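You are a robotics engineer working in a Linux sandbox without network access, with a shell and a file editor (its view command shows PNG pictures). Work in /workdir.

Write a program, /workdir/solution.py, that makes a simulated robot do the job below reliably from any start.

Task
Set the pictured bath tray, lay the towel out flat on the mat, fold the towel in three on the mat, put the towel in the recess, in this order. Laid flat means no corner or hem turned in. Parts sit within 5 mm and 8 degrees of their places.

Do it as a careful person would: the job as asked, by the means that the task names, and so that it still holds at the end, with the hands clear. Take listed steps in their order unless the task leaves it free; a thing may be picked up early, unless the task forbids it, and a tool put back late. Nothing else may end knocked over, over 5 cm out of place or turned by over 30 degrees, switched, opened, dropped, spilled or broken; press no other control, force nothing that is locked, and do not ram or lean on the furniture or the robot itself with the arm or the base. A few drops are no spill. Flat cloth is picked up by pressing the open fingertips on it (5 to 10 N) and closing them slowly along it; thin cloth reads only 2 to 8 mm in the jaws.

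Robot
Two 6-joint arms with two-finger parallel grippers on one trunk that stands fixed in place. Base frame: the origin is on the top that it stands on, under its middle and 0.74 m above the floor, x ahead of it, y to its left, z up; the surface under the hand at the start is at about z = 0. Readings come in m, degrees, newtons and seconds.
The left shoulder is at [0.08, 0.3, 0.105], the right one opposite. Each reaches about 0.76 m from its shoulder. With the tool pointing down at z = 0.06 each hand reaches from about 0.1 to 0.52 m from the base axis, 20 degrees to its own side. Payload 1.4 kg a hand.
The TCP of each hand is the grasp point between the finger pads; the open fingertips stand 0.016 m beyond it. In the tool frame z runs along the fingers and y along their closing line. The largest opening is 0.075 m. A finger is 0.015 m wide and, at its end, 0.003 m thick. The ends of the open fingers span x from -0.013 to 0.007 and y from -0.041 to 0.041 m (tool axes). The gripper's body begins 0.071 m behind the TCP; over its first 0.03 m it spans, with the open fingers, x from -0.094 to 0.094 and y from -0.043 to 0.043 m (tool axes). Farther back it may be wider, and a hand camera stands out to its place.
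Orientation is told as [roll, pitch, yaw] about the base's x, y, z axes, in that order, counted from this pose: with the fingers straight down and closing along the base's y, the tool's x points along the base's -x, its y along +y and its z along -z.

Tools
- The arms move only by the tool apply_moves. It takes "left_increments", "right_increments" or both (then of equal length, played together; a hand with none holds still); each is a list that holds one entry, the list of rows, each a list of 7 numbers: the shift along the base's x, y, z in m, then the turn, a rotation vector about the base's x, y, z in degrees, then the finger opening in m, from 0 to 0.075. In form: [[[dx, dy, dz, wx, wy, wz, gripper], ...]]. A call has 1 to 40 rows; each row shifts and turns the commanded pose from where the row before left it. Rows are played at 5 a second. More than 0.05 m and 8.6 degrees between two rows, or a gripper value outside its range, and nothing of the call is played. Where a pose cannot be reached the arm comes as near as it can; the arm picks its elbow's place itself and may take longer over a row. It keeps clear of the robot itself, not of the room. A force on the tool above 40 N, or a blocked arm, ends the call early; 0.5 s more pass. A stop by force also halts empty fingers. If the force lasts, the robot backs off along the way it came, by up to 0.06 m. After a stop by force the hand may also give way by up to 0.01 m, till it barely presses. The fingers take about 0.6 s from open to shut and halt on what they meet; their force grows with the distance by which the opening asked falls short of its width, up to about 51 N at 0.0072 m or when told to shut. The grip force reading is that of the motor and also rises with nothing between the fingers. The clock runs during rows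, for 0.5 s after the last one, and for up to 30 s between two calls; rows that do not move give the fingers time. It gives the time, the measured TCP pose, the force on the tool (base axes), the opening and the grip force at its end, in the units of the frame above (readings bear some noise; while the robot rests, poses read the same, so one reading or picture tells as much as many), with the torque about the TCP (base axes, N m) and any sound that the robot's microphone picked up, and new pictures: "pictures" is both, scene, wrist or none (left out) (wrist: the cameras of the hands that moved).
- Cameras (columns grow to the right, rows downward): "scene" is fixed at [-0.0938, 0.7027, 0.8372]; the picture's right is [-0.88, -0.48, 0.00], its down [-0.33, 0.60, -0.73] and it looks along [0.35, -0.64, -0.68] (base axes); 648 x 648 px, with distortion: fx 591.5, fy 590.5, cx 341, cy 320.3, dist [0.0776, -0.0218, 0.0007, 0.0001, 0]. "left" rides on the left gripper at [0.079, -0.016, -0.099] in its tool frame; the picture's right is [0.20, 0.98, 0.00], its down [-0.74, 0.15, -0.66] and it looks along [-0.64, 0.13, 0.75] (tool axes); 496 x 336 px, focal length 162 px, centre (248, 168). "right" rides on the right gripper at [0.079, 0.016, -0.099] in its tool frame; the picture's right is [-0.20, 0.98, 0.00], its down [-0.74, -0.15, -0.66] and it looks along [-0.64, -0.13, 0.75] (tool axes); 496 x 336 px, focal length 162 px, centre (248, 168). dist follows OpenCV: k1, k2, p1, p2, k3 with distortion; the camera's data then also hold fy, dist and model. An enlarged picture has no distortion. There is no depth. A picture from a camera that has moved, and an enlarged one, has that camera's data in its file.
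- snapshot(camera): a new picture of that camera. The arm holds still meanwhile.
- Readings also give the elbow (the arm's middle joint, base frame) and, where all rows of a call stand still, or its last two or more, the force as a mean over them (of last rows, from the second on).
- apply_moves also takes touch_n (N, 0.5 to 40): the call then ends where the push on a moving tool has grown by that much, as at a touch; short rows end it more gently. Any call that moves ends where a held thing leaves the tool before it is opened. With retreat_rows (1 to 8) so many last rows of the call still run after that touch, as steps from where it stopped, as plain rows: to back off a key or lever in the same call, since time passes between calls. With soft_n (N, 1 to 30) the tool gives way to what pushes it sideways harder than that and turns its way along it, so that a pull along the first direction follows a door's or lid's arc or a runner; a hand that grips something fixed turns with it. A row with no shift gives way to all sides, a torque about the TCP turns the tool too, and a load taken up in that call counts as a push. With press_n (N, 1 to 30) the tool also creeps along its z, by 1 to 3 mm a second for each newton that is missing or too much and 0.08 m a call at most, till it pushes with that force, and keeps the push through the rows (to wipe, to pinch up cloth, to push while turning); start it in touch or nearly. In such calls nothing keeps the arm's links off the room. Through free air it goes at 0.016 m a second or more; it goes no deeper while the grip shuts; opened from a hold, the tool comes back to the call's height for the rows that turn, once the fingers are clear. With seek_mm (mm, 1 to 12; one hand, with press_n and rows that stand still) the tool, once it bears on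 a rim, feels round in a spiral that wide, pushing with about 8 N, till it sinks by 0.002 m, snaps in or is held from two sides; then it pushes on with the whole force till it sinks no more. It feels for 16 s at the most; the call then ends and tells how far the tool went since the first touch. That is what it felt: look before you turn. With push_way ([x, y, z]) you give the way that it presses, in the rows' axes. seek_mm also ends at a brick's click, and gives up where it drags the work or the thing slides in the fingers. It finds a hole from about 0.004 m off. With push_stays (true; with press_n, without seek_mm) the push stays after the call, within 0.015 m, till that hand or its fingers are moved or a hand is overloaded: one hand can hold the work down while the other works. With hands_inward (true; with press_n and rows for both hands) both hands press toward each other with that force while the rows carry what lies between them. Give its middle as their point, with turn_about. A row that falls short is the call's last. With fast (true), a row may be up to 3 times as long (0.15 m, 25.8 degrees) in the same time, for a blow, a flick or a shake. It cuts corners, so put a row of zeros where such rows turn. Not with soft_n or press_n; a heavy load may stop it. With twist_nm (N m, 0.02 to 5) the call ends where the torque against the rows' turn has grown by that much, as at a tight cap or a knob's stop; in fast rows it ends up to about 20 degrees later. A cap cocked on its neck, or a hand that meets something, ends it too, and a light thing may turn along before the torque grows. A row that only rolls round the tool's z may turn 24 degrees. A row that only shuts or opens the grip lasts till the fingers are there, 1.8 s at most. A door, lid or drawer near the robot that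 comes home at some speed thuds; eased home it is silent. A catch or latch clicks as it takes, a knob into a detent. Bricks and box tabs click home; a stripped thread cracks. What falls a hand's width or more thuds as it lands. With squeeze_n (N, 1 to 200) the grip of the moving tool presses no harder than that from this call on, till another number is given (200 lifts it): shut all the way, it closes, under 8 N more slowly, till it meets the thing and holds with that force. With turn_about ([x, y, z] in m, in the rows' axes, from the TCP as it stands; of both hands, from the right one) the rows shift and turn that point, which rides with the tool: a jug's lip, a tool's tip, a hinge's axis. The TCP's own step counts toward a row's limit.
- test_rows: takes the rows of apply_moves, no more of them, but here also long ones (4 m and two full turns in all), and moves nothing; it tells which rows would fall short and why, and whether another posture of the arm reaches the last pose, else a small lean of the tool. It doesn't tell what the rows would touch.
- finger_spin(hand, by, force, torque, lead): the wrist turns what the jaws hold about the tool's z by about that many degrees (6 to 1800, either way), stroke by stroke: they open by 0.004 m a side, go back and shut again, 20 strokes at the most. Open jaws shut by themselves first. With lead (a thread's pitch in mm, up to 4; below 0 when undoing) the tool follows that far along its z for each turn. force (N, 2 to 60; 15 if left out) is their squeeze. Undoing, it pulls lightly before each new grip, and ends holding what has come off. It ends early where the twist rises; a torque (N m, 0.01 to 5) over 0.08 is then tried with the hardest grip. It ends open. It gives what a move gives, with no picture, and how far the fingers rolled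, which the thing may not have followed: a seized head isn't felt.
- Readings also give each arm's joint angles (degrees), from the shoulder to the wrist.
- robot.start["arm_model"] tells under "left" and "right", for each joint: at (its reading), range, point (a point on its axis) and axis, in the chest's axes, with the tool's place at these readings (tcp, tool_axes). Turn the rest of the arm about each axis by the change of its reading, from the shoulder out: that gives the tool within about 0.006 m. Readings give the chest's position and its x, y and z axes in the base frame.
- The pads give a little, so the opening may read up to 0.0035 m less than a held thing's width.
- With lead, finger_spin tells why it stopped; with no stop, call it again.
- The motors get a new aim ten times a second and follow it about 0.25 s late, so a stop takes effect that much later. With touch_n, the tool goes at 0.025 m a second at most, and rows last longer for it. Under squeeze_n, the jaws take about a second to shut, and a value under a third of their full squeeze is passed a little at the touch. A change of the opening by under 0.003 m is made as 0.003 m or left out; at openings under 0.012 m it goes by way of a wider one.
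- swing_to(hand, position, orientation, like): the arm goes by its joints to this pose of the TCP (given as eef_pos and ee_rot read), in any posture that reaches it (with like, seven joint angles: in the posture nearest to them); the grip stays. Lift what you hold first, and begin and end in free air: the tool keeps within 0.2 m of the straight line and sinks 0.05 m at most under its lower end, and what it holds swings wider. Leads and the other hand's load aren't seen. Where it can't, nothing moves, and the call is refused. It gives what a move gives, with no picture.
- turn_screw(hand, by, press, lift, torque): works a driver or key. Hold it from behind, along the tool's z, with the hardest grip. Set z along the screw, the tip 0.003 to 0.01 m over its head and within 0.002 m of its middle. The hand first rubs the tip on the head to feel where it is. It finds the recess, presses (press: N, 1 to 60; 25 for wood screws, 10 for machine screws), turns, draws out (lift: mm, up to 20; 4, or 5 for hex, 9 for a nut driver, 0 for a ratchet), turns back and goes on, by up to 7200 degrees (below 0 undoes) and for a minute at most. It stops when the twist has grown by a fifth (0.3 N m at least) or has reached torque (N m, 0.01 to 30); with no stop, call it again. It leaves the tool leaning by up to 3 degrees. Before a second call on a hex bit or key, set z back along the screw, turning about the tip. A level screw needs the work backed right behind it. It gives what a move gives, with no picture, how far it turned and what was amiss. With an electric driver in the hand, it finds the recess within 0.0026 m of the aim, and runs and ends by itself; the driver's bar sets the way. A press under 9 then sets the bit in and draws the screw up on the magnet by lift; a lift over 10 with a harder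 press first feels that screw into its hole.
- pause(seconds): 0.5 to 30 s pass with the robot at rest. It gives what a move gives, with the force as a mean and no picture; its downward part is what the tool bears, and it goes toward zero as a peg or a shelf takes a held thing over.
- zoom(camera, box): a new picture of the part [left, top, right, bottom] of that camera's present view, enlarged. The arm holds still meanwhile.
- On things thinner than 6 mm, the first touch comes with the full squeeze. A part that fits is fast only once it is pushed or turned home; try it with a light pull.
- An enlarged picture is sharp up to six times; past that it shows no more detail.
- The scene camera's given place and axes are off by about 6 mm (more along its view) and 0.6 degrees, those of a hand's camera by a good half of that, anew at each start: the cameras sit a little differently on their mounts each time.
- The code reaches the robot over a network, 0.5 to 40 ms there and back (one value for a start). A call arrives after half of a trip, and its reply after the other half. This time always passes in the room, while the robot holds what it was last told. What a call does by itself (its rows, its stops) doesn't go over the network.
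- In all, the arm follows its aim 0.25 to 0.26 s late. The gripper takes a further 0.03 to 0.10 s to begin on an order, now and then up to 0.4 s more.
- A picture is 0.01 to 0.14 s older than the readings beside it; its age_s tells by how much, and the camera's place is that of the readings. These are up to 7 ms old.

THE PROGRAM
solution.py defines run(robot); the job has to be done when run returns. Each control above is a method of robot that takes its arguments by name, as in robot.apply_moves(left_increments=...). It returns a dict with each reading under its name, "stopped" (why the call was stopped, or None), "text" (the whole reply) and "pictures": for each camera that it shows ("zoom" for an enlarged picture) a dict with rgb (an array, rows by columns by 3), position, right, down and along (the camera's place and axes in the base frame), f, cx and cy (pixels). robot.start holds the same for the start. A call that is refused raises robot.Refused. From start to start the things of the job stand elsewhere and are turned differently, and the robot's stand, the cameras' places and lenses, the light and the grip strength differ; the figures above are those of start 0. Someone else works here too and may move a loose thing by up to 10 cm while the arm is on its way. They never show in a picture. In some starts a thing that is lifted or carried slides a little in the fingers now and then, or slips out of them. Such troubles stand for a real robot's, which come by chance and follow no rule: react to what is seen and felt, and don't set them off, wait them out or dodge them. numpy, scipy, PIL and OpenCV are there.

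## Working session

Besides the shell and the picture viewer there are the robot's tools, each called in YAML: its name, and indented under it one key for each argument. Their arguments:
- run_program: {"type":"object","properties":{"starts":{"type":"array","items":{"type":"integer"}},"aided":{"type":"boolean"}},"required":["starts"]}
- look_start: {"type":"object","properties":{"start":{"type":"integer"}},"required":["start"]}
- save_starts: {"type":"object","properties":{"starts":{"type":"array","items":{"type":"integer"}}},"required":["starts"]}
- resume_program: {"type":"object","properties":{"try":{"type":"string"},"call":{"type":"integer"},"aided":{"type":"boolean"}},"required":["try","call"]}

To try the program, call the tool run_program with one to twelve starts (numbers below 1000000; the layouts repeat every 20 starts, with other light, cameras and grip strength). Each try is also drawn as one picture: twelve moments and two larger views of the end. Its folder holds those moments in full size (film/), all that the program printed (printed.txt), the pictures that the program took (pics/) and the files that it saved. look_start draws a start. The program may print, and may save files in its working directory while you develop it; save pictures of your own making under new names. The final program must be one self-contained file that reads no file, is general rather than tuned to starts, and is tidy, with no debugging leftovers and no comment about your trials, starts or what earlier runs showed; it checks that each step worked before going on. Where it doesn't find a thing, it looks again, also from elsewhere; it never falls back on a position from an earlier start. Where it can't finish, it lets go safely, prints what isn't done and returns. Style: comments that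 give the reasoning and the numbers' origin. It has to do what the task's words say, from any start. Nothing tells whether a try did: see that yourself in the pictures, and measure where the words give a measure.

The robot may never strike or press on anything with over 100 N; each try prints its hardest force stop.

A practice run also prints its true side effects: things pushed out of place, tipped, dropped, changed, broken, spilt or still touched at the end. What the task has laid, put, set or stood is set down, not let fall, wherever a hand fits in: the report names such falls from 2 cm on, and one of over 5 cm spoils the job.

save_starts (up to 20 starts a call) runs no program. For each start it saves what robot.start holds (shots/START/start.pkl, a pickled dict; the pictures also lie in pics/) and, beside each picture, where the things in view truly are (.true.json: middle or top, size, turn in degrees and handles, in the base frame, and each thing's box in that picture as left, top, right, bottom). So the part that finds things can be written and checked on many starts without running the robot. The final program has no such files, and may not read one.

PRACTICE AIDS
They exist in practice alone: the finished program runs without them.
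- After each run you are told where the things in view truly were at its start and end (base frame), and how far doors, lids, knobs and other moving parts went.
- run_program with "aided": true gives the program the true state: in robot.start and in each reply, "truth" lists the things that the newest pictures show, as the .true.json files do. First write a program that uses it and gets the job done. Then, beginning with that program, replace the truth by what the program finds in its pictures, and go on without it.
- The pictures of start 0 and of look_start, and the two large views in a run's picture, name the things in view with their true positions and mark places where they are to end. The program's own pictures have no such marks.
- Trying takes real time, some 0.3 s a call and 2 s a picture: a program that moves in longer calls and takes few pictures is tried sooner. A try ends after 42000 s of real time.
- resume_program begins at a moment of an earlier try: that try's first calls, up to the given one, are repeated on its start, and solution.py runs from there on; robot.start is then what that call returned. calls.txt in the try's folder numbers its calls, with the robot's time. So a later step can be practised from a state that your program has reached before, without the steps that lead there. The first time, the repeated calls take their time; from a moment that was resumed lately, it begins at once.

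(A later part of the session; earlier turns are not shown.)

```bash
cd /workdir; sed -n 1,380p src/f_towel.py
```

```text
# ---------------------------------------------------------------- seeing the towel

TOWEL = 0.295  # its side, as measured on the mat
CLOTH = 0.004  # its thickness
FOLDED = TOWEL / 3 + 2 * CLOTH  # its width when folded in three

# A corner of the outline: its place, its number along the outline, its angle, the ways of
# the two edges that leave it, and how likely it is a corner of the towel itself.
Corner = collections.namedtuple("Corner", "place index angle edges trust")


class Outline:
    """The towel's outline at height z, from pictures taken from above."""

    CELL, STEP = 0.001, 0.002  # the sizes of the map's cells and of the steps along the outline

    def __init__(self, looks, mat, z):
        """`looks` are pairs of a whole picture and an enlargement of it."""
        self.z, grid = z, table_grid((0.0, 0.8), (-0.4, 0.85), self.CELL) + z * UP
        on_strip = apply(inverse(mat), grid)[..., 0] < -MAT_HALF - 0.005
        blue = np.full(grid.shape[:2], np.nan)
        for views in looks:
            seen = np.full(grid.shape[:2], np.nan)
            for view in views:
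                pixels = view.project(grid)
                shown = view.shows(pixels)
                towel, light = (view.sample(pixels, view.looks(look)) for look in (like_towel, lightness))
                # The strip that the robot stands on is as blue as the towel, but darker by a third or more.
                sure = light[shown & ~on_strip & (towel > 0.5)]
                towel *= ~on_strip | (light > (np.median(sure) if len(sure) else 0.0) - 0.22)
                seen = np.where(shown, towel, seen)
            blue = np.fmin(blue, seen)  # what stands up spreads in each picture, but to different sides
        mask = cv2.morphologyEx((blue > 0.5).astype(np.uint8), cv2.MORPH_OPEN, np.ones((3, 3)))
        mask = cv2.morphologyEx(mask, cv2.MORPH_CLOSE, np.ones((5, 5)))
        patches = cv2.connectedComponents(mask)[1]
        largest = np.bincount(patches[~on_strip & (mask > 0)], minlength=1).argmax()
        contours, _ = cv2.findContours(mask * (patches == largest), cv2.RETR_EXTERNAL, cv2.CHAIN_APPROX_NONE)
        contour = max(contours, key=cv2.contourArea, default=np.zeros((1, 1, 2), np.int32))
        self.area = cv2.contourArea(contour) * self.CELL ** 2
        self.found = self.area > 0.003
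        if self.found:
            columns, rows = contour[:, 0].T
            unseen = cv2.dilate(np.isnan(blue).astype(np.uint8), np.ones((7, 7)))
            self.cut = grid[rows, columns][unseen[rows, columns] > 0] * [1, 1, 0]  # where only the sight of it ends
            self.whole = len(self.cut) < 10
            points = ndimage.gaussian_filter1d(grid[rows, columns] * [1, 1, 0], 1.5, axis=0, mode="wrap")
            anticlockwise = np.cross(points, np.roll(points, -1, axis=0))[:, 2].sum() > 0
            self.points = along_outline(points if anticlockwise else points[::-1], self.STEP)[0]
            moments = cv2.moments(contour)
            self.middle = grid[round(moments["m01"] / moments["m00"]), round(moments["m10"] / moments["m00"])] * [1, 1, 0]
            self.fit_box(heading(mat[:3, 0]))

    def fit_box(self, yaw):
        """The smallest rectangle round it, with its x axis nearest to this heading."""
        turn = wrap(cv2.minAreaRect((1000 * self.points[:, :2]).astype(np.float32))[2] * DEG - yaw, 90 * DEG)
        local = self.points @ rot((yaw + turn) * UP)
        low, high = local.min(axis=0), local.max(axis=0)
        self.box = flat_pose(0, 0, yaw + turn) @ pose((low + high) / 2)
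        self.size = (high - low)[:2]
        self.fill = self.area / self.size.prod()
        self.quad = {signs: self.square_corner(signs) for signs in itertools.product((-1, 1), repeat=2)}
        self.blunt = cdist(list(self.quad.values()), self.points).min(axis=1).max()  # a corner turned in shows here
        self.shortest = min(norm(self.quad[x, y] - self.quad[-y, x]) for x, y in self.quad)  # and a wrinkled hem here

    def square_corner(self, signs):
        """Where the two edges meet that run toward a corner of the box, each fitted from 1.5 to 6 cm off."""
        local = apply(inverse(self.box), self.points)[:, :2] * signs
        tip = local[local.sum(axis=1).argmax()]
        lines = []
        for axis in (0, 1):
            back, aside = (tip - local)[:, 1 - axis], abs(tip - local)[:, axis]
            edge = local[(back > 0.015) & (back < 0.06) & (aside < 0.012 + 0.5 * back)]
            lines.append(np.polyfit(edge[:, 1 - axis], edge[:, axis], 1) if len(edge) > 5 else (0, tip[axis]))
        (a, b), (c, d) = lines
        return apply(self.box, [*(np.linalg.solve([[1, -a], [-c, 1]], [b, d]) * signs), 0])

    def stretch(self, first, count):
        """So many steps of the outline from a point on; backward if negative."""
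        return self.points[(first + np.sign(count) * np.arange(abs(count) + 1)) % len(self.points)]

    def corners(self):
        """Where the outline turns outward by more than 50 degrees within 2 cm."""
        back, ahead = (np.roll(self.points, k, axis=0) - self.points for k in (10, -10))
        angles = (np.arctan2(back[:, 1], back[:, 0]) - np.arctan2(ahead[:, 1], ahead[:, 0])) % (2 * math.pi)
        corners = []
        for k in np.flatnonzero((angles == ndimage.minimum_filter1d(angles, 21, mode="wrap")) & (angles < 130 * DEG)):
            sides = [self.stretch(k, count) for count in (25, -25)]
            edges = [unit(side[17] - side[3]) for side in sides]
            angle = math.acos(edges[0] @ edges[1])
            # A real corner is square with straight hems where it lies flat, and pointed where it curls.
            square = math.exp(-((angle / DEG - 87) / 16) ** 2 - (max(map(bow, sides)) / 0.005) ** 2)
            trust = max(square, np.interp(angle / DEG, (60, 95, 125), (0.65, 0.45, 0.15)))
            seen = cdist([self.points[k]], self.cut).min(initial=1) > 0.006
            corners.append(Corner(self.points[k], k, angle, edges, trust if seen else 0.1))
        return corners

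    def hem(self, one, other):
        """The shorter stretch of outline between two corners."""
        return self.stretch(one.index, round(wrap(other.index - one.index, len(self.points))))

    def hem_corner(self, signs):
        """A corner of a towel that lies about square."""
        place = self.quad[signs]
        edges = [unit(self.quad[other] - place) for other in ((-signs[0], signs[1]), (signs[0], -signs[1]))]
        return Corner(place, None, 90 * DEG, edges, 1.0)

    def agrees(self, view):
        """Whether a picture shows the towel's edge about where the outline has it; deep shade hides much of it."""
        inward = np.cross(UP, np.gradient(self.points, axis=0)) / self.STEP
        inner, outer = (view.project(self.points + side * 0.01 * inward + self.z * UP) for side in (1, -1))
        shown = view.shows(inner) & view.shows(outer) & (view.depth(self.points) > 0.05)
        inside, outside = (view.sample(pixels, view.looks(like_towel))[shown] > 0.5 for pixels in (inner, outer))
        return shown.sum() < 60 or np.mean(inside & ~outside) > 0.25


def bow(points):
    """How far a line of points strays from the straight line between its ends."""
    return abs(np.cross(unit(points[-1] - points[0]), points - points[0])[:, 2]).max()


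# ---------------------------------------------------------------- pinching the towel

PINCH = 0.034  # the opening from which the fingers gather a ridge of cloth
RIDGE = 0.006  # what that ridge then reads
DOWN = [0, 0, -1]
# Out of the cameras' way, with the hands above all that stands on the table (degrees).
REST = {"left": (-35, -15, 90, 80, 90, 0), "right": (0, -15, 90, 80, 90, 0)}

# A way to pinch: its cost, the spot between the fingertips, the heading of the closing line,
# the opening, and how steeply the closing line rises along its heading.
Pinch = collections.namedtuple("Pinch", "cost spot closing opening slope", defaults=[0.0])


def corner_pinches(corner, toward, opening):
    """Ways to pinch a corner, the hem toward this place being the one that is to be held.

    Flat cloth buckles best when the fingers close along a hem; a curled point is gripped across."""
    hem, side = sorted(corner.edges, key=lambda edge: -edge @ (toward - corner.place))
    if corner.angle < 68 * DEG:
        middle = unit(hem + side)
        spot = corner.place + np.clip(0.012 / math.tan(corner.angle / 2), 0.022, 0.036) * opening / PINCH * middle
        return [Pinch(0.0, spot, heading(middle) + 90 * DEG, opening), Pinch(0.9, spot, heading(middle), opening)]
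    return [Pinch(cost, corner.place + (opening / 2 + 0.005) * along + 0.015 * other, heading(along), opening)
            for cost, along, other in ((0.0, hem, side), (0.5, side, hem))]


def yaw_of(tool):
    """The yaw of a tool whose closing line is about level."""
    return heading(tool[:3, 1]) - 90 * DEG


def upright(tool, z, shift=0.0):
    """The tool with its fingers straight down, and their tips shifted and at this height."""
    return tips_at((tips_of(tool) + shift) * [1, 1, 0] + z * UP, tool_axes(yaw_of(tool)))


class ClothHands:
    """Both hands' ways of looking at cloth, pinching it, carrying it and letting it go.

    A plan is {arm: (pose, pinch)}. A stage is {arm: pose}, and stages are passed in their order."""

    def __init__(self, rig):
        self.rig, self.mat = rig, rig.survey.mat
        self.arms = self.left, self.right = rig.arms
        self.sides = {self.left: 1, self.right: -1}
        self.expected = apply(self.mat, [0, 2 * MAT_HALF, 0])  # where to look first: beside the mat
        self.misses, self.doubted = 0, False
        self.last, self.failed = [], []  # the poses of the last pinch, and of those that led to trouble

    @property
    def opening(self):
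        """After a miss, every other pinch gathers more cloth."""
        return PINCH if self.misses % 2 == 0 else 0.048

    def rest(self, arm):
        return np.radians(REST[arm.name])

    def floor(self, place):
        """The height of what the cloth lies on at a place."""
        local = apply(inverse(self.rig.survey.tray), place)[:2]
        if (abs(local - [0, RECESS_Y]) < RECESS_HALF - 0.012).all():
            return RECESS_FLOOR
        return TRAY_TOP if (abs(local) < TRAY_HALF + 0.012).all() else 0.0

    def look(self, z=CLOTH):
        """The towel's outline. It looks again from other sides while a part is hidden, and elsewhere if it sees none."""
        rig, arm = self.rig, self.left
        places = [apply(self.mat, place) for place in ([0, 0, 0], [0, 0.45, 0], [0, -0.25, 0], [-0.15, 0.2, 0], [0.1, 0.6, 0])]
        covers = [apply(rig.survey.tray, CARD), *(thing.corners() for thing in rig.room.things.values())]
        if abs(self.right.q - self.rest(self.right)).max() > 3 * DEG:
            rig.travel(self.right, self.rest(self.right))
        looks = []
        for _ in range(10):
            rim = rectangle((0, 0), (0.17, 0.17), 0.0, 0.085, 0.0)[:, :3]
            view = rig.look_at(arm, self.expected + rim, 0.42, 85 * DEG, [view for view, _ in looks])
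            looks.append([each.without(covers) for each in (view, rig.look_closer(arm, view, self.expected + 1.15 * rim))])
            outline = Outline(looks, rig.survey.mat, z)
            if outline.found:
                self.expected = outline.middle
                if outline.whole or len(looks) == 3:
                    note('TOWEL', view.fitted, len(looks), outline.whole, round(outline.area / TOWEL ** 2, 3), 'size', outline.size, 'fill', round(outline.fill, 3), 'blunt', round(outline.blunt, 4), 'short', round(outline.shortest, 3), 'at', outline.box[:2, 3], round(heading(outline.box[:3, 0]) / DEG), towel_truth(rig))
                    return outline
            elif places:
                self.expected, looks = places.pop(0), []
        raise Trouble("the towel was not found")

    # -- planning

    def pinch_poses(self, arm, pinches):
        """(cost, pose, pinch) for the ways in which an arm can do these pinches, the cheapest first.

        Both fingertips must bear on the table, so the hand leans only about its closing line."""
        options = []
        for pinch, side, off in itertools.product(pinches, (-90, 90), (0, -12, 12, -24, 24)):
            for tilt in sorted(range(-44, 45, 4), key=abs):
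                axes = tool_axes(pinch.closing + (side + off) * DEG, tilt * DEG)
                axes = rot(pinch.slope * level(pinch.closing - 90 * DEG)) @ axes
                tool = pose(pinch.spot + self.floor(pinch.spot) * UP - axes @ bearing_edge(tilt * DEG), axes)
                low, high = (arm.solve(shifted(tool, z * UP), 5 * DEG) for z in (-0.01, 0.03))
                if low is not None and high is not None and min(arm.own_gap(low), arm.own_gap(high)) > 0.003:
                    if self.rig.gap(arm, high, pinch.opening, beside=self.rest(self.rig.other(arm))) > 0.003:
                        repeats = sum(norm((tool - old)[:3] * [1, 1, 1, 10]) < 0.4 for old in self.failed)
                        cost = pinch.cost + abs(off) / 30 + (tilt / 35) ** 2 + strain(arm, low) / 2 + repeats
                        options.append((cost, tool, pinch))
                    break
        return sorted(options, key=lambda option: option[0])

    def clear(self, stages):
        """Whether the arms reach all these stages, and keep clear of the room and of each other there."""
        for stage in stages:
            postures = {arm: leaning(arm, tool) for arm, tool in stage.items()}
            if any(q is None for q in postures.values()):
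                return False
            for arm, q in postures.items():
                other = self.rig.other(arm)
                near = ("table", "tray") if self.floor(tips_of(stage[arm])) else ("table",)
                if self.rig.gap(arm, q, PINCH, beside=postures.get(other, self.rest(other)), near=near) < 0:
                    return False
        return True

    def plan(self, pinches, judge):
        """The cheapest way for the hands to do one of their pinches {arm: pinches} and go on from there.

        judge(tools) gives the cost of going on, and its stages. Returns cost and plan, or infinity and None."""
        ranked = []
        for options in itertools.product(*(self.pinch_poses(arm, pinches[arm])[:12] for arm in pinches)):
            tools = {arm: option[1] for arm, option in zip(pinches, options)}
            cost, later = judge(tools)
            hovers = {arm: shifted(tool, 0.1 * UP) for arm, tool in tools.items()}
            ranked.append((cost + sum(option[0] for option in options), options, [tools, hovers, *later[::-1]]))
        for cost, options, stages in sorted(ranked, key=lambda entry: entry[0])[:40]:
            if self.clear(stages):
                return cost, {arm: option[1:] for arm, option in zip(pinches, options)}
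        return math.inf, None

    # -- doing

    @staticmethod
    def giving_way(tools, gathered):
        """How far each of two hands has to shift as it closes, so that its inner finger stays put."""
        middle = np.mean([tips_of(tool) for tool in tools.values()], axis=0)
        return {arm: gathered[arm] / 2 * (unit(middle - tips_of(tool)) @ tool[:3, 1]) * tool[:3, 1]
                for arm, tool in tools.items()}

    def stroke(self, shifts, widths, **options):
        """Work the fingers through these openings {arm: five of them} while the hands shift."""
        paths = {arm: [straight(arm, shifted(arm.hand(), shift))(share) for share in np.linspace(0.2, 1, 5)]
                 for arm, shift in shifts.items()}
        self.rig.move({arm: [q for q in path if q is not None] for arm, path in paths.items()}, widths, **options)

    def pinch(self, plan, outline):
        """Pinch up the cloth as planned. Returns the hands' poses."""
        rig, tools = self.rig, {arm: tool for arm, (tool, _) in plan.items()}
        self.last = list(tools.values())
        note('pinch', {a.name: (p.spot[:2], round(yaw_of(T) / DEG), round(math.acos(-T[2, 2]) / DEG), p.cost, p.opening) for a, (T, p) in plan.items()})
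        rig.travel_together({arm: leaning(arm, shifted(tools[arm], 0.1 * UP)) if arm in plan else self.rest(arm)
                             for arm in self.arms})
        rig.set_grip({arm: pinch.opening for arm, (_, pinch) in plan.items()})
        # A fresh overview has just confirmed a towel that was doubted, so it is not doubted twice running.
        self.doubted = not any([outline.agrees(rig.look(arm)) for arm in plan]) and not self.doubted
        if self.doubted:
            self.last = []
            raise Trouble("the towel is no longer where it was")
        rig.sweep({arm: [shifted(tool, 0.03 * UP)] for arm, tool in tools.items()})
        low = {arm: shifted(tool, (outline.z + 0.007) * UP) for arm, tool in tools.items()}
        rig.slide(low)
        rig.settle(low, 0.002)
        rig.move({arm: [] for arm in plan}, rest=9, press_n=7, push_way=DOWN)
        state(rig, 'pressed')
        self.stroke(self.giving_way(tools, {arm: pinch.opening - RIDGE for arm, (_, pinch) in plan.items()}),
                    {arm: np.linspace(0.8, 0, 5) * pinch.opening for arm, (_, pinch) in plan.items()},
                    squeeze_n=200, press_n=7, push_way=DOWN)
        state(rig, 'shut')
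        self.check_hold(plan)
        return {arm: tips_at(tips_of(arm.hand()), tool[:3, :3]) for arm, tool in tools.items()}

    def check_hold(self, arms):
        if min(arm.width for arm in arms) < 0.0015:
            self.misses += 1
            raise Trouble("the fingers have no hold on the towel")

    def haul(self, stages, step=0.025):
        """Pass the stages with the cloth in the fingers."""
        self.rig.sweep({arm: [stage[arm] for stage in stages] for arm in stages[0]}, step)
        self.check_hold(stages[0])

    def release(self, plan, stage, smooth=False):
        """Let go at this stage, giving the cloth back the room that the pinch took, and rise.

        To smooth it, the fingers bear on it lightly as they open, which undoes the pinch's ridge."""
        rig, press = self.rig, {"press_n": 4, "push_way": DOWN} if smooth else {}
        rig.settle({arm: arm.hand(leaning(arm, tool)) for arm, tool in stage.items()}, 0.002 if smooth else 0.005)
        if smooth:
            rig.move({arm: [] for arm in plan}, rest=4, **press)
        state(rig, 'down')
        widths = {arm: np.linspace(RIDGE, pinch.opening + 0.005 * smooth, 6)[1:] for arm, (_, pinch) in plan.items()}
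        self.stroke(self.giving_way({arm: arm.hand() for arm in plan}, {arm: RIDGE - widths[arm][-1] for arm in plan}),
                    widths, **press)
        state(rig, 'released')
        self.rise(plan)

    def rise(self, arms):
        self.rig.sweep({arm: [shifted(arm.hand(), (z - tips_of(arm.hand())[2]) * UP) for z in (0.06, 0.12)] for arm in arms})

    def recover(self, trouble):
        print(f"Trying again: {trouble}.")
        note('TROUBLE', trouble)
        self.failed, self.last = self.failed[-6:] + self.last, []
        self.let_go()

    def let_go(self):
        """Put down whatever cloth is still held, open the fingers and raise the hands."""
        holding = [arm for arm in self.arms if arm.grip < RIDGE and arm.width > 0.0015]
        for arms in (holding, holding[:1], holding[1:]):  # together if that can be done
            lows = {arm: self.floor(tips_of(arm.hand())) + 0.015 for arm in arms}
            lows = {arm: [upright(arm.hand(), z)] for arm, z in lows.items() if tips_of(arm.hand())[2] > z + 0.012}
            if lows:
                with excused():
                    self.rig.sweep(lows, 0.025)
        for arm in self.arms:
            if tips_of(arm.hand())[2] < 0.11 or arm in holding:
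                with excused():
                    self.rig.set_grip({arm: max(arm.grip, PINCH)}, rest=1)
                    self.rise([arm])


# ---------------------------------------------------------------- spreading, folding and carrying

class TowelHandler(ClothHands):
    """Spreads the towel, folds it and carries it to the recess, judging each step by its outline."""

    def __init__(self, rig):
        super().__init__(rig)
        # Some of the room that the mat leaves round the towel is used to bring it where both arms reach
        # best; there is little to spare between the card at the far side and the left arm's foot.
        self.target = self.mat @ pose(np.clip(apply(inverse(self.mat), [0.352, 0.06, 0]), [-0.01, -0.02, 0], [0.004, 0.01, 0]))

    def drag(self, outline, routes):
        """Pull the towel by a corner along the first possible route (places on the mat), so that it unrolls."""
        for route in routes:
            stops = apply(self.mat, [[x, y, 0.04] for x, y in route])
            way, options = unit((stops[-1] - outline.middle) * [1, 1, 0]), []

            def stages(tools, stops=stops):
                (arm, tool), = tools.items()
                keys = [upright(tool, self.floor(tips_of(tool)) + 0.04)]
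                for stop in stops:
                    bearing = arm.bearing(stop)
                    keys.append(tips_at(stop, tool_axes(bearing + np.clip(wrap(yaw_of(tool) - bearing), -1.3, 1.3))))
                return [{arm: key} for key in (*keys, upright(keys[-1], 0.008))]

            for corner, arm in itertools.product(outline.corners(), self.arms):
                lead = unit(corner.place - outline.middle) @ way
                options.append((2.5 * (1 - corner.trust) + 3 * (1 - lead) + (arm is self.right), corner, arm))
            best = (math.inf, None)
            for cost, corner, arm in sorted(options, key=lambda option: option[0]):
                if cost < best[0] and self.sides[arm] * apply(inverse(self.mat), corner.place)[1] > -0.2:
                    extra, plan = self.plan({arm: corner_pinches(corner, outline.middle, self.opening)},
```

```bash
cd /workdir; sed -n 381,730p src/f_towel.py; cat src/g_main.py
```

```text
                                            lambda tools: (0, stages(tools)))
                    best = min(best, (cost + extra, plan), key=lambda entry: entry[0])
            if best[1]:
                keys = stages(self.pinch(best[1], outline))
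                self.haul(keys[:1])
                self.haul(keys[1:])
                self.release(best[1], keys[-1], smooth=True)
                self.expected = stops[-1] * [1, 1, 0] - 0.17 * way
                return
        raise Trouble("no corner of the towel is in reach")

    def lay_stages(self, tools, side, span, insets, hang=0.1, reach=TOWEL / 2):
        """From the pinch up into the air (three stages), to a place `hang` short of the target's middle,
        and down to a hem that lies `reach` beyond it on this side (1: far). Insets tell how far
        inside its corner each hand holds.

        The hands are well under way when the free hem touches down, or it would be tucked under. They
        sink on an arc within the cloth's length, and tow it only at the end, which draws it smooth."""
        across = tips_of(tools[self.left]) - tips_of(tools[self.right])
        turn = wrap(heading(self.target[:3, 1]) - heading(across))
        # A short span leaves it open on which side the rest hangs, so it keeps away from the tray.
        middle = (insets[self.right][1] - insets[self.left][1]) / 2 + max((TOWEL - span) / 2 - 0.04, 0)
        start, touch = -side * hang, TOWEL - np.mean([inset[0] for inset in insets.values()])
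        keys, twist = {}, 0.0
        for arm in self.arms:
            yaw = np.clip(wrap(yaw_of(tools[arm]) + turn), *sorted(self.sides[arm] * np.radians([-100, 50])))
            twist += abs(wrap(yaw_of(tools[arm]) + turn - yaw))
            end = side * (reach - insets[arm][0])
            profile = [(-side * 0.085, 0.34)] + [(start + share * (end - start), touch + z) for share, z in (
                (0, 0.04), (0, 0.012), (0.12, -0.008), (0.34, -0.05), (0.57, -0.105), (0.76, -0.165), (0.91, -0.22))]
            keys[arm] = [upright(tools[arm], 0.05)] + [
                tips_at(apply(self.target, [x, middle + self.sides[arm] * span / 2, z]), tool_axes(yaw))
                for x, z in (*profile, (end, 0.015), (end, 0.007))]
        centre = sum(tips_of(key) for arm in self.arms for key in keys[arm][:2]) / 4
        for arm in self.arms:  # halfway up, the hem has made half of its turn
            place = centre + self.sides[arm] * span / 2 * level(heading(across) + turn / 2)
            keys[arm].insert(1, tips_at(place, between(*keys[arm][:2], 0.5)[:3, :3]))
        return [dict(zip(self.arms, poses)) for poses in zip(*keys.values())], twist

    def plan_lay(self, outline, preferred):
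        """The best pair of corners by which to hang the towel up and lay it out, or None."""
        corners, pairs = outline.corners(), []
        for one, other in itertools.permutations(corners, 2):
            across, hem = one.place - other.place, outline.hem(one, other)
            if not 0.13 < norm(across) < TOWEL + 0.03 or across @ self.target[:3, 1] < -0.2 * norm(across):
                continue
            # Neighbouring corners are a hem's length apart along the outline, and no other lies between.
            worth = one.trust * other.trust * np.interp(norm(across), (0.13, 0.29), (0.35, 1))
            worth *= np.interp(len(hem) * outline.STEP, (0.2, 0.285, 0.34, 0.5), (0.5, 1, 1, 0.35))
            for corner in corners:
                if cdist([corner.place], hem[5:-5]).min() == 0:
                    worth *= 1 - 0.7 * corner.trust
            taut = bow(hem) < 0.012 and norm(across) > TOWEL - 0.015
            side = 1 if np.cross(across, outline.middle - one.place)[2] > 0 else -1
            cost = -2 * math.log(worth) - taut - 1.5 * (side == preferred)
            pairs.append((cost, one, other, side, taut))
        best = (math.inf, None)
        for cost, one, other, side, taut in sorted(pairs, key=lambda pair: pair[0])[:8]:
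            def judge(tools, side=side):
                span = norm(tips_of(tools[self.left]) - tips_of(tools[self.right])) - 0.02
                stages, twist = self.lay_stages(tools, side, span, dict.fromkeys(self.arms, (0.015, 0)))
                return 1.5 * twist, stages

            if cost < best[0]:
                extra, plan = self.plan({self.left: corner_pinches(one, other.place, self.opening),
                                         self.right: corner_pinches(other, one.place, self.opening)}, judge)
                note('  pair', one.place[:2], round(one.angle / DEG), round(one.trust, 2), other.place[:2], round(other.angle / DEG), round(other.trust, 2), side, taut, round(cost, 1), round(extra, 1))
                if cost + 0.6 * extra < best[0]:
                    best = (cost + 0.6 * extra, (plan, {self.left: one.place, self.right: other.place}, side, taut))
        return best[1]

    def lay(self, outline, plan, corners, side, taut):
        """Hang the towel up by two corners, so that its folds fall out, and lay it out on the mat."""
        along, insets = unit(corners[self.left] - corners[self.right]), {}
        for arm, (tool, pinch) in plan.items():  # the cloth leaves the pinch at the inner finger
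            ways = np.array([side * np.cross(UP, along), -self.sides[arm] * along])
            inset = ways @ (pinch.spot - corners[arm]) + (pinch.opening - RIDGE) / 2 * abs(ways @ tool[:3, 1])
            insets[arm] = np.clip(inset, 0.01, 0.045)
        tools = self.pinch(plan, outline)
        span = norm(tips_of(tools[self.left]) - tips_of(tools[self.right]))
        stages, _ = self.lay_stages(tools, side, span, insets)
        self.haul(stages[:1])
        self.haul(stages[1:3], 0.03)
        state(self.rig, 'up')
        if not taut:  # the left hand pulls lightly till the hem between the hands is straight
            self.rig.move({self.left: []}, rest=20, press_n=2.5, push_way=self.target[:3, 1].tolist())
            state(self.rig, 'taut')
            self.check_hold(plan)
            span = norm(tips_of(self.left.hand()) - tips_of(self.right.hand())) - 0.004
        # The longer the way, the smoother it lies; on the far side it has to hang clear of the card.
        for hang in np.arange(0.175 if side > 0 else 0.145, 0.099, -0.015):
            if self.clear(self.lay_stages(tools, side, span, insets, hang)[0][3:6]):
                break
        for reach in TOWEL / 2 + np.array([0.024, 0.012, 0.0]):
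            stages, _ = self.lay_stages(tools, side, span, insets, hang, reach)
            if self.clear(stages[-2:]):
                break
        note('span', round(span, 3), taut, side, round(reach, 3), 'hang', round(hang, 3))
        self.haul(stages[3:4])
        self.rig.move({arm: [] for arm in plan}, rest=6)  # till it hangs still
        peek(self.rig, 'hang')
        self.haul(stages[4:5])
        self.haul(stages[5:])
        self.release(plan, stages[-1], smooth=True)
        self.expected = self.target[:3, 3]

    def plan_tow(self, outline, tucked):
        """A plan to draw a nearly flat towel smooth and square onto the target, and its stages; or None.

        It is towed by the hem that has more room before it. Pleats take up as much of the run as the
        towel falls short, a tucked hem twice as much, and 12 mm more set the other hem moving."""
        side = -1 if apply(inverse(self.target), outline.middle)[0] > 0 else 1
        corners = {arm: outline.hem_corner((side, self.sides[arm])) for arm in self.arms}
        hem = (corners[self.left].place + corners[self.right].place) / 2
        local = {arm: apply(inverse(self.target), corner.place) for arm, corner in corners.items()}
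        ahead = max(side * place[0] for place in local.values())
        line = max(TOWEL / 2, ahead + (1 + tucked) * max(TOWEL - outline.size[0], 0) + 0.012)
        line = min(line, MAT_HALF - 0.008 - side * apply(inverse(self.mat), self.target[:3, 3])[0])
        slack = np.clip(TOWEL - 0.006 - norm(local[self.left] - local[self.right]), 0, 0.03)
        pinches = {arm: corner_pinches(corner, hem, self.opening) for arm, corner in corners.items()}
        for end in np.arange(line, ahead + 0.004, -0.012)[:3]:
            # The rest of the cloth follows a sideways pull only as far as it is also drawn along.
            aside = np.clip(-(local[self.left] + local[self.right])[1] / 2, *(end - ahead) * np.array([-0.4, 0.4]))
            shifts = {arm: self.target[:3, :3] @ [side * end - place[0], aside + self.sides[arm] * slack / 2, 0]
                      for arm, place in local.items()}

            def stages(tools, shifts=shifts):
                return [{arm: upright(tool, z, share * shifts[arm]) for arm, tool in tools.items()}
                        for share, z in ((0, 0.02), (0.7, 0.025), (1, 0.015), (1, 0.007))]

            _, plan = self.plan(pinches, lambda tools: (0, stages(tools)))
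            if plan:
                note('tow', side, tucked, {a.name: s[:2] for a, s in shifts.items()}, round(slack, 3))
                return plan, stages
        return None

    def tow(self, outline, plan, stages):
        keys = stages(self.pinch(plan, outline))
        self.haul(keys, 0.012)
        self.release(plan, keys[-1], smooth=True)

    def lies_square(self, outline):
        """Whether the outline is about the whole square, with every corner out, in line with the mat."""
        aside = abs(apply(inverse(self.rig.survey.mat), outline.points)[:, 1]).max()
        askew = abs(wrap(heading(outline.box[:3, 0]) - heading(self.mat[:3, 0])))
        return outline.area > 0.84 * TOWEL ** 2 and outline.blunt < 0.008 and aside < MAT_HALF and askew < 12 * DEG

    @staticmethod
    def is_smooth(outline):
        """Whether nothing is turned in, and there is no more than a ripple.

        The least that stays turned in is about 25 mm: that takes 8 % off the area, or 10 mm off a corner."""
        return outline.area > 0.955 * TOWEL ** 2 and outline.shortest > TOWEL - 0.023 and outline.blunt < 0.007

    def is_flat(self, outline):
        on_mat = inside_rectangle(outline.points, self.rig.survey.places[3:], np.full(2, MAT_HALF)).min() > 0
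        return on_mat and self.lies_square(outline) and self.is_smooth(outline)

    def spread(self):
        """Work the towel till it lies flat on the mat, with both hems in reach. Returns its outline."""
        sides, areas, tows = [], [], 0  # the lays since the last drag, and the tows since the last lay
        for rounds_left in range(14, -1, -1):
            outline = self.look()
            if self.is_flat(outline) and all(self.plan_fold(outline, side, 0.12)[0] for side in (1, -1)):
                return outline
            if rounds_left == 0:
                raise Trouble("the towel could not be laid out flat")
            aside = apply(inverse(self.target), outline.middle)[1]
            away = norm(outline.middle - self.target[:3, 3]) > 0.17
            stuck = len(areas) >= 3 and outline.area < 1.03 * max(areas[-3:-1]) and outline.area < 0.85 * TOWEL ** 2
            square, smooth = self.lies_square(outline), self.is_smooth(outline)
            # The hem that hung freely has its true corners out, so it is taken next. But if a square
            # towel is short, that hem is likely tucked, and the other one gets a second turn.
            preferred = -1 if not sides else sides[-1] if square and sides[-2:] != 2 * sides[-1:] else -sides[-1]
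            try:
                if square and tows < 2 + 2 * smooth and (tow := self.plan_tow(outline, tows == 1 and not smooth)):
                    tows += 1
                    self.tow(outline, *tow)
                elif not away and not stuck and (lay := self.plan_lay(outline, preferred)):
                    sides, areas, tows = [*sides, lay[2]], [*areas, outline.area], 0
                    self.lay(outline, *lay)
                else:
                    # Coming along the mat's diagonal, the towel trails with its sides along the mat's.
                    s, sides, areas = np.sign(aside), [], []
                    onto = [[(-0.06, 0.06 * s), (0.115, -0.135 * s)], [(0, -0.12 * s)], [(0, -0.04 * s)]]
                    self.drag(outline, onto if away else [[(-0.03, 0.42)], [(0.08, 0.25)]])
            except Trouble as trouble:
                self.recover(trouble)

    # -- folding and carrying

    def plan_fold(self, outline, side, run):
        """A plan to take the far (1) or near (-1) hem over the towel by this much, and its stages;
        the last one only makes sure that the hands can go 6 cm farther.

        The fingers close across the hem, the outer one starting just off it: that stands the hem up
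        between them, whereas a ridge along it would fall back as a pleat."""
        way = -side * outline.box[:3, 0]
        corners = {arm: outline.quad[side, self.sides[arm]] for arm in self.arms}
        hem = sum(corners.values()) / 2

        def stages(tools):
            profile = [(0.15 * run, 0.035), (0.45 * run, FOLD['top']), (0.72 * run, FOLD['top'] - 0.01), (run, FOLD['z']), (run + 0.06, FOLD['z'])]
            return [{arm: upright(tool, outline.z + z, (gone - (tips_of(tool) - corners[arm]) @ way) * way)
                     for arm, tool in tools.items()} for gone, z in profile]

        pinches = {arm: [Pinch(cost, corner + inset * unit(hem - corner) + (self.opening / 2 - FOLD['off']) * way, heading(way), self.opening)
                         for cost, inset in ((0.0, 0.021), (0.7, 0.038))] for arm, corner in corners.items()}
        return self.plan(pinches, lambda tools: (0, stages(tools)))[1], stages

    def width_beside(self, arm, outline):
        """How wide the towel is now at this hand's end of the fold, or NaN."""
        view, half = self.rig.look(arm), outline.size / 2
        grid = table_grid((-half[0] - 0.035, half[0] + 0.035), (half[1] - 0.07, half[1] - 0.01), 0.001)
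        grid = apply(outline.box, grid[:, ::3] * [1, self.sides[arm], 1] + outline.z * UP)
        pixels = view.project(grid)
        shown = view.shows(pixels) & (apply(inverse(self.mat), grid)[..., 0] > -MAT_HALF)
        blue = ndimage.binary_opening(shown & (view.sample(pixels, view.looks(like_towel)) > 0.5), np.ones((4, 2)))
        ends = []
        for lines, seen in ((blue, shown), (blue[::-1], shown[::-1])):
            first = lines.argmax(axis=0)  # an end counts where the mat shows just beyond it
            sure = (first >= 3) & seen[first - 3, np.arange(len(first))]
            ends.append(np.median(first[sure]) if sure.sum() > 3 else math.nan)
        return 0.001 * (len(grid) - sum(ends))

    def turn_over(self, outline, side, width):
        """Take a hem over the towel till that is only so wide.

        The fingers hold some 25 mm of cloth, and the pinch and the bend take up an uncertain
        amount. So the hands stop short, and go on by what their cameras measure."""
        run, way = 2 * (outline.size[0] - width) - FOLD['less'], -side * outline.box[:3, 0]
        plan, stages = self.plan_fold(outline, side, run)
        if plan is None:
            raise Trouble("the hem to be folded is out of reach")
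        note('fold', side, round(run, 3), round(width, 3))
        *keys, _ = stages(self.pinch(plan, outline))
        self.haul(keys, 0.02)
        stage, gone = keys[-1], np.zeros(2)
        for _ in range(4):
            widths = np.array([self.width_beside(arm, outline) for arm in plan])
            note('  widths', widths, 'gone', gone, [(tips_of(a.hand()) * 1000).round() for a in plan])
            # The fold rolls on by half the hands' way; a camera that sees nothing goes by the other.
            steps = 1.8 * (np.where(np.isnan(widths), widths[::-1], widths) - width - FOLD['bias'])
            steps = np.clip(np.where(np.isnan(steps), 0.025 - gone, steps), 0, np.minimum(0.04, 0.075 - gone))
            if steps.max() < 0.006:
                break
            stage, gone = {arm: shifted(stage[arm], step * way) for arm, step in zip(plan, steps)}, gone + steps
            self.haul([stage], 0.012)
        peek(self.rig, 'folded')
        self.release(plan, stage)

    def fold(self, outline, tolerance):
        """Fold the far third in and the near third over it. Returns the outline."""
        for side, layers in ((1, 2), (-1, 3)):
            # The first flap is left 3 mm short of a third; the second fold has to go round
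            # its hem, and must not leave the second flap overhanging.
            before = outline.size[0]
            width = 0.2 if side > 0 else max(TOWEL - before + 0.004, before / 2 + 0.003)
            for _ in range(4):
                try:
                    self.turn_over(outline, side, width)
                except Trouble as trouble:
                    self.recover(trouble)
                outline = self.look(layers * CLOTH)
                if abs(outline.size[0] - before) > 0.012 or outline.fill < 0.93:  # else it is untouched
                    break
            if not (self.is_strip(outline, 0.202, tolerance + 0.006) if side > 0 else self.is_strip(outline, FOLDED, tolerance)):
                raise Trouble("a fold did not come out straight")
        return outline

    @staticmethod
    def is_strip(outline, width, tolerance):
        """Whether the outline is a neat rectangle of the towel's length and of this width."""
        length = outline.size.max()
        return (abs(length - TOWEL - 0.004) < 1.5 * tolerance and abs(outline.area / TOWEL - width + 0.003) < tolerance
                and outline.size.min() < width + 1.5 * tolerance)

    def carry(self, outline):
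        """Take the folded towel by both ends and lay it lengthwise into the recess."""
        rig, best = self.rig, (math.inf, None, None)
        lengthwise = 0 if outline.size[1] > outline.size[0] else 90
        for spin, turn in itertools.product((lengthwise, lengthwise + 180), (90, -90)):
            box, goal = outline.box @ flat_pose(0, 0, spin * DEG), rig.survey.tray @ flat_pose(0, RECESS_Y, turn * DEG)
            if box[1, 1] < -0.5 or box[:3, 1] @ goal[:3, 1] < -0.5:  # the arms would cross
                continue
            # The outer finger starts off the end and lower than the inner one, to gather all the layers.
            pinches = {arm: [Pinch(0.0, apply(box, [0, self.sides[arm] * (outline.size.max() / 2 - CARRY['inset']), 0]),
                                   heading(-self.sides[arm] * box[:3, 1]), CARRY['opening'], CARRY['slope'] * DEG)] for arm in self.arms}

            def stages(tools, box=box, goal=goal):
                heights = [(0, 0.05), *((share, 0.085) for share in np.linspace(0.1, 1, 6)), (1, 0.05), (1, RECESS_FLOOR + CARRY['z'])]
                return [{arm: between(box, goal, share) @ inverse(box) @ upright(tool, z) for arm, tool in tools.items()}
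                        for share, z in heights]

            cost, plan = self.plan(pinches, lambda tools: (0, stages(tools)))
            if plan:  # hands that need not lean at the end lay it down the best
                ends = stages({arm: tool for arm, (tool, _) in plan.items()})[-1]
                cost += sum((1 + arm.hand(leaning(arm, end))[2, 2]) * 8 for arm, end in ends.items())
                note('  carry', turn, round(cost, 1))
                best = min(best, (cost, plan, stages), key=lambda entry: entry[0])
        _, plan, stages = best
        if plan is None:
            raise Trouble("the folded towel is out of reach")
        keys = stages(self.pinch(plan, outline))
        self.haul(keys[:1], 0.015)
        peek(rig, 'lifted')
        self.haul(keys[1:-1])
        for arm in plan:
            rig.look(arm)  # the tray's edges correct the arm's model for this posture
        self.haul(keys[-1:], 0.012)
        self.release(plan, keys[-1])
        self.expected = apply(rig.survey.tray, [0, RECESS_Y, 0])

    def in_recess(self, outline):
        local = apply(inverse(self.rig.survey.tray), outline.points)[:, :2]
        return (abs(local - [0, RECESS_Y]) < RECESS_HALF + 0.001).all()

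    def stow(self, outline, tolerance):
        """Carry the folded towel till it lies in the recess, and still lies folded there."""
        for _ in range(4):
            try:
                self.carry(outline)
            except Trouble as trouble:
                self.recover(trouble)
            outline = self.look(self.floor(self.expected) + 3 * CLOTH)
            if not self.is_strip(outline, FOLDED, tolerance + 0.004):
                raise Trouble("the folds have come apart")
            if self.in_recess(outline):
                return
        raise Trouble("the towel does not go into the recess")

    def work(self):
        """All three steps; where one comes out badly, the towel is spread out anew, and judged a little less strictly."""
        for tolerance in FOLD['tolerances']:
            outline = self.spread()
            note('FLAT')
            try:
                outline = self.fold(outline, tolerance)
                note('FOLDED')
                return self.stow(outline, tolerance)
            except Trouble as trouble:
                self.recover(trouble)
        raise Trouble("the towel could not be folded and put into the recess")


# ---------------------------------------------------------------- the job

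def attempt(step, *arguments, tries=1):
    """Run a step, again if it fails, and tell whether it was done. A useless picture can also break a fit."""
    for _ in range(tries):
        try:
            step(*arguments)
            return True
        except (Trouble, ValueError, cv2.error) as trouble:
            print(f"Trouble: {trouble}.")
            note('FAILED', traceback.format_exc() if not isinstance(trouble, Trouble) else trouble)
    return False


def calibrate_over(rig, arm, frame, x_range, y_range):
    """Calibrate an arm over a patch of tray or mat, with the other one out of the way."""
    rig.travel(rig.other(arm), np.radians(REST[rig.other(arm).name]))
    calibrate(rig, arm, apply(frame, table_grid(x_range, y_range, 0.09).reshape(-1, 3)))


def set_tray(setter):
    """Put the parts in, in the card's order, till a look over the tray shows them all in place."""
    for _ in range(3):
        attempt(setter.review)
        missing = setter.missing()
        if not missing:
            return
        for thing in missing:
            if not attempt(setter.put, thing):
                setter.free_hand()


def run(robot):
    rig = Rig(robot)
    if not attempt(find_workplace, rig, tries=2):
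        print("Not done: anything, as tray and mat were not found.")
        return
    setter, handler = TraySetter(rig), TowelHandler(rig)
    attempt(calibrate_over, rig, setter.arm, rig.survey.tray, (-0.14, 0.15), (-0.09, 0.1), tries=2)
    set_tray(setter)
    note('TRAY DONE', setter.placed)
    attempt(calibrate_over, rig, rig.other(setter.arm), rig.survey.mat, (-0.18, 0.19), (-0.25, 0), tries=2)
    towel_done = attempt(handler.work)
    handler.let_go()
    note('TOWEL DONE', towel_done)
    attempt(rig.travel, rig.left, np.radians(REST["left"]))
    set_tray(setter)  # the hands have passed close by the parts since
    for arm in rig.arms:
        attempt(rig.travel, arm, np.radians(REST[arm.name]))
    undone = [f"the {thing.name} is not in its place" for thing in setter.missing()]
    undone += [] if towel_done else ["the towel does not lie folded in the recess"]
    print("Not done: " + "; ".join(undone) + "." if undone else "The tray is set and the folded towel lies in its recess.")
```

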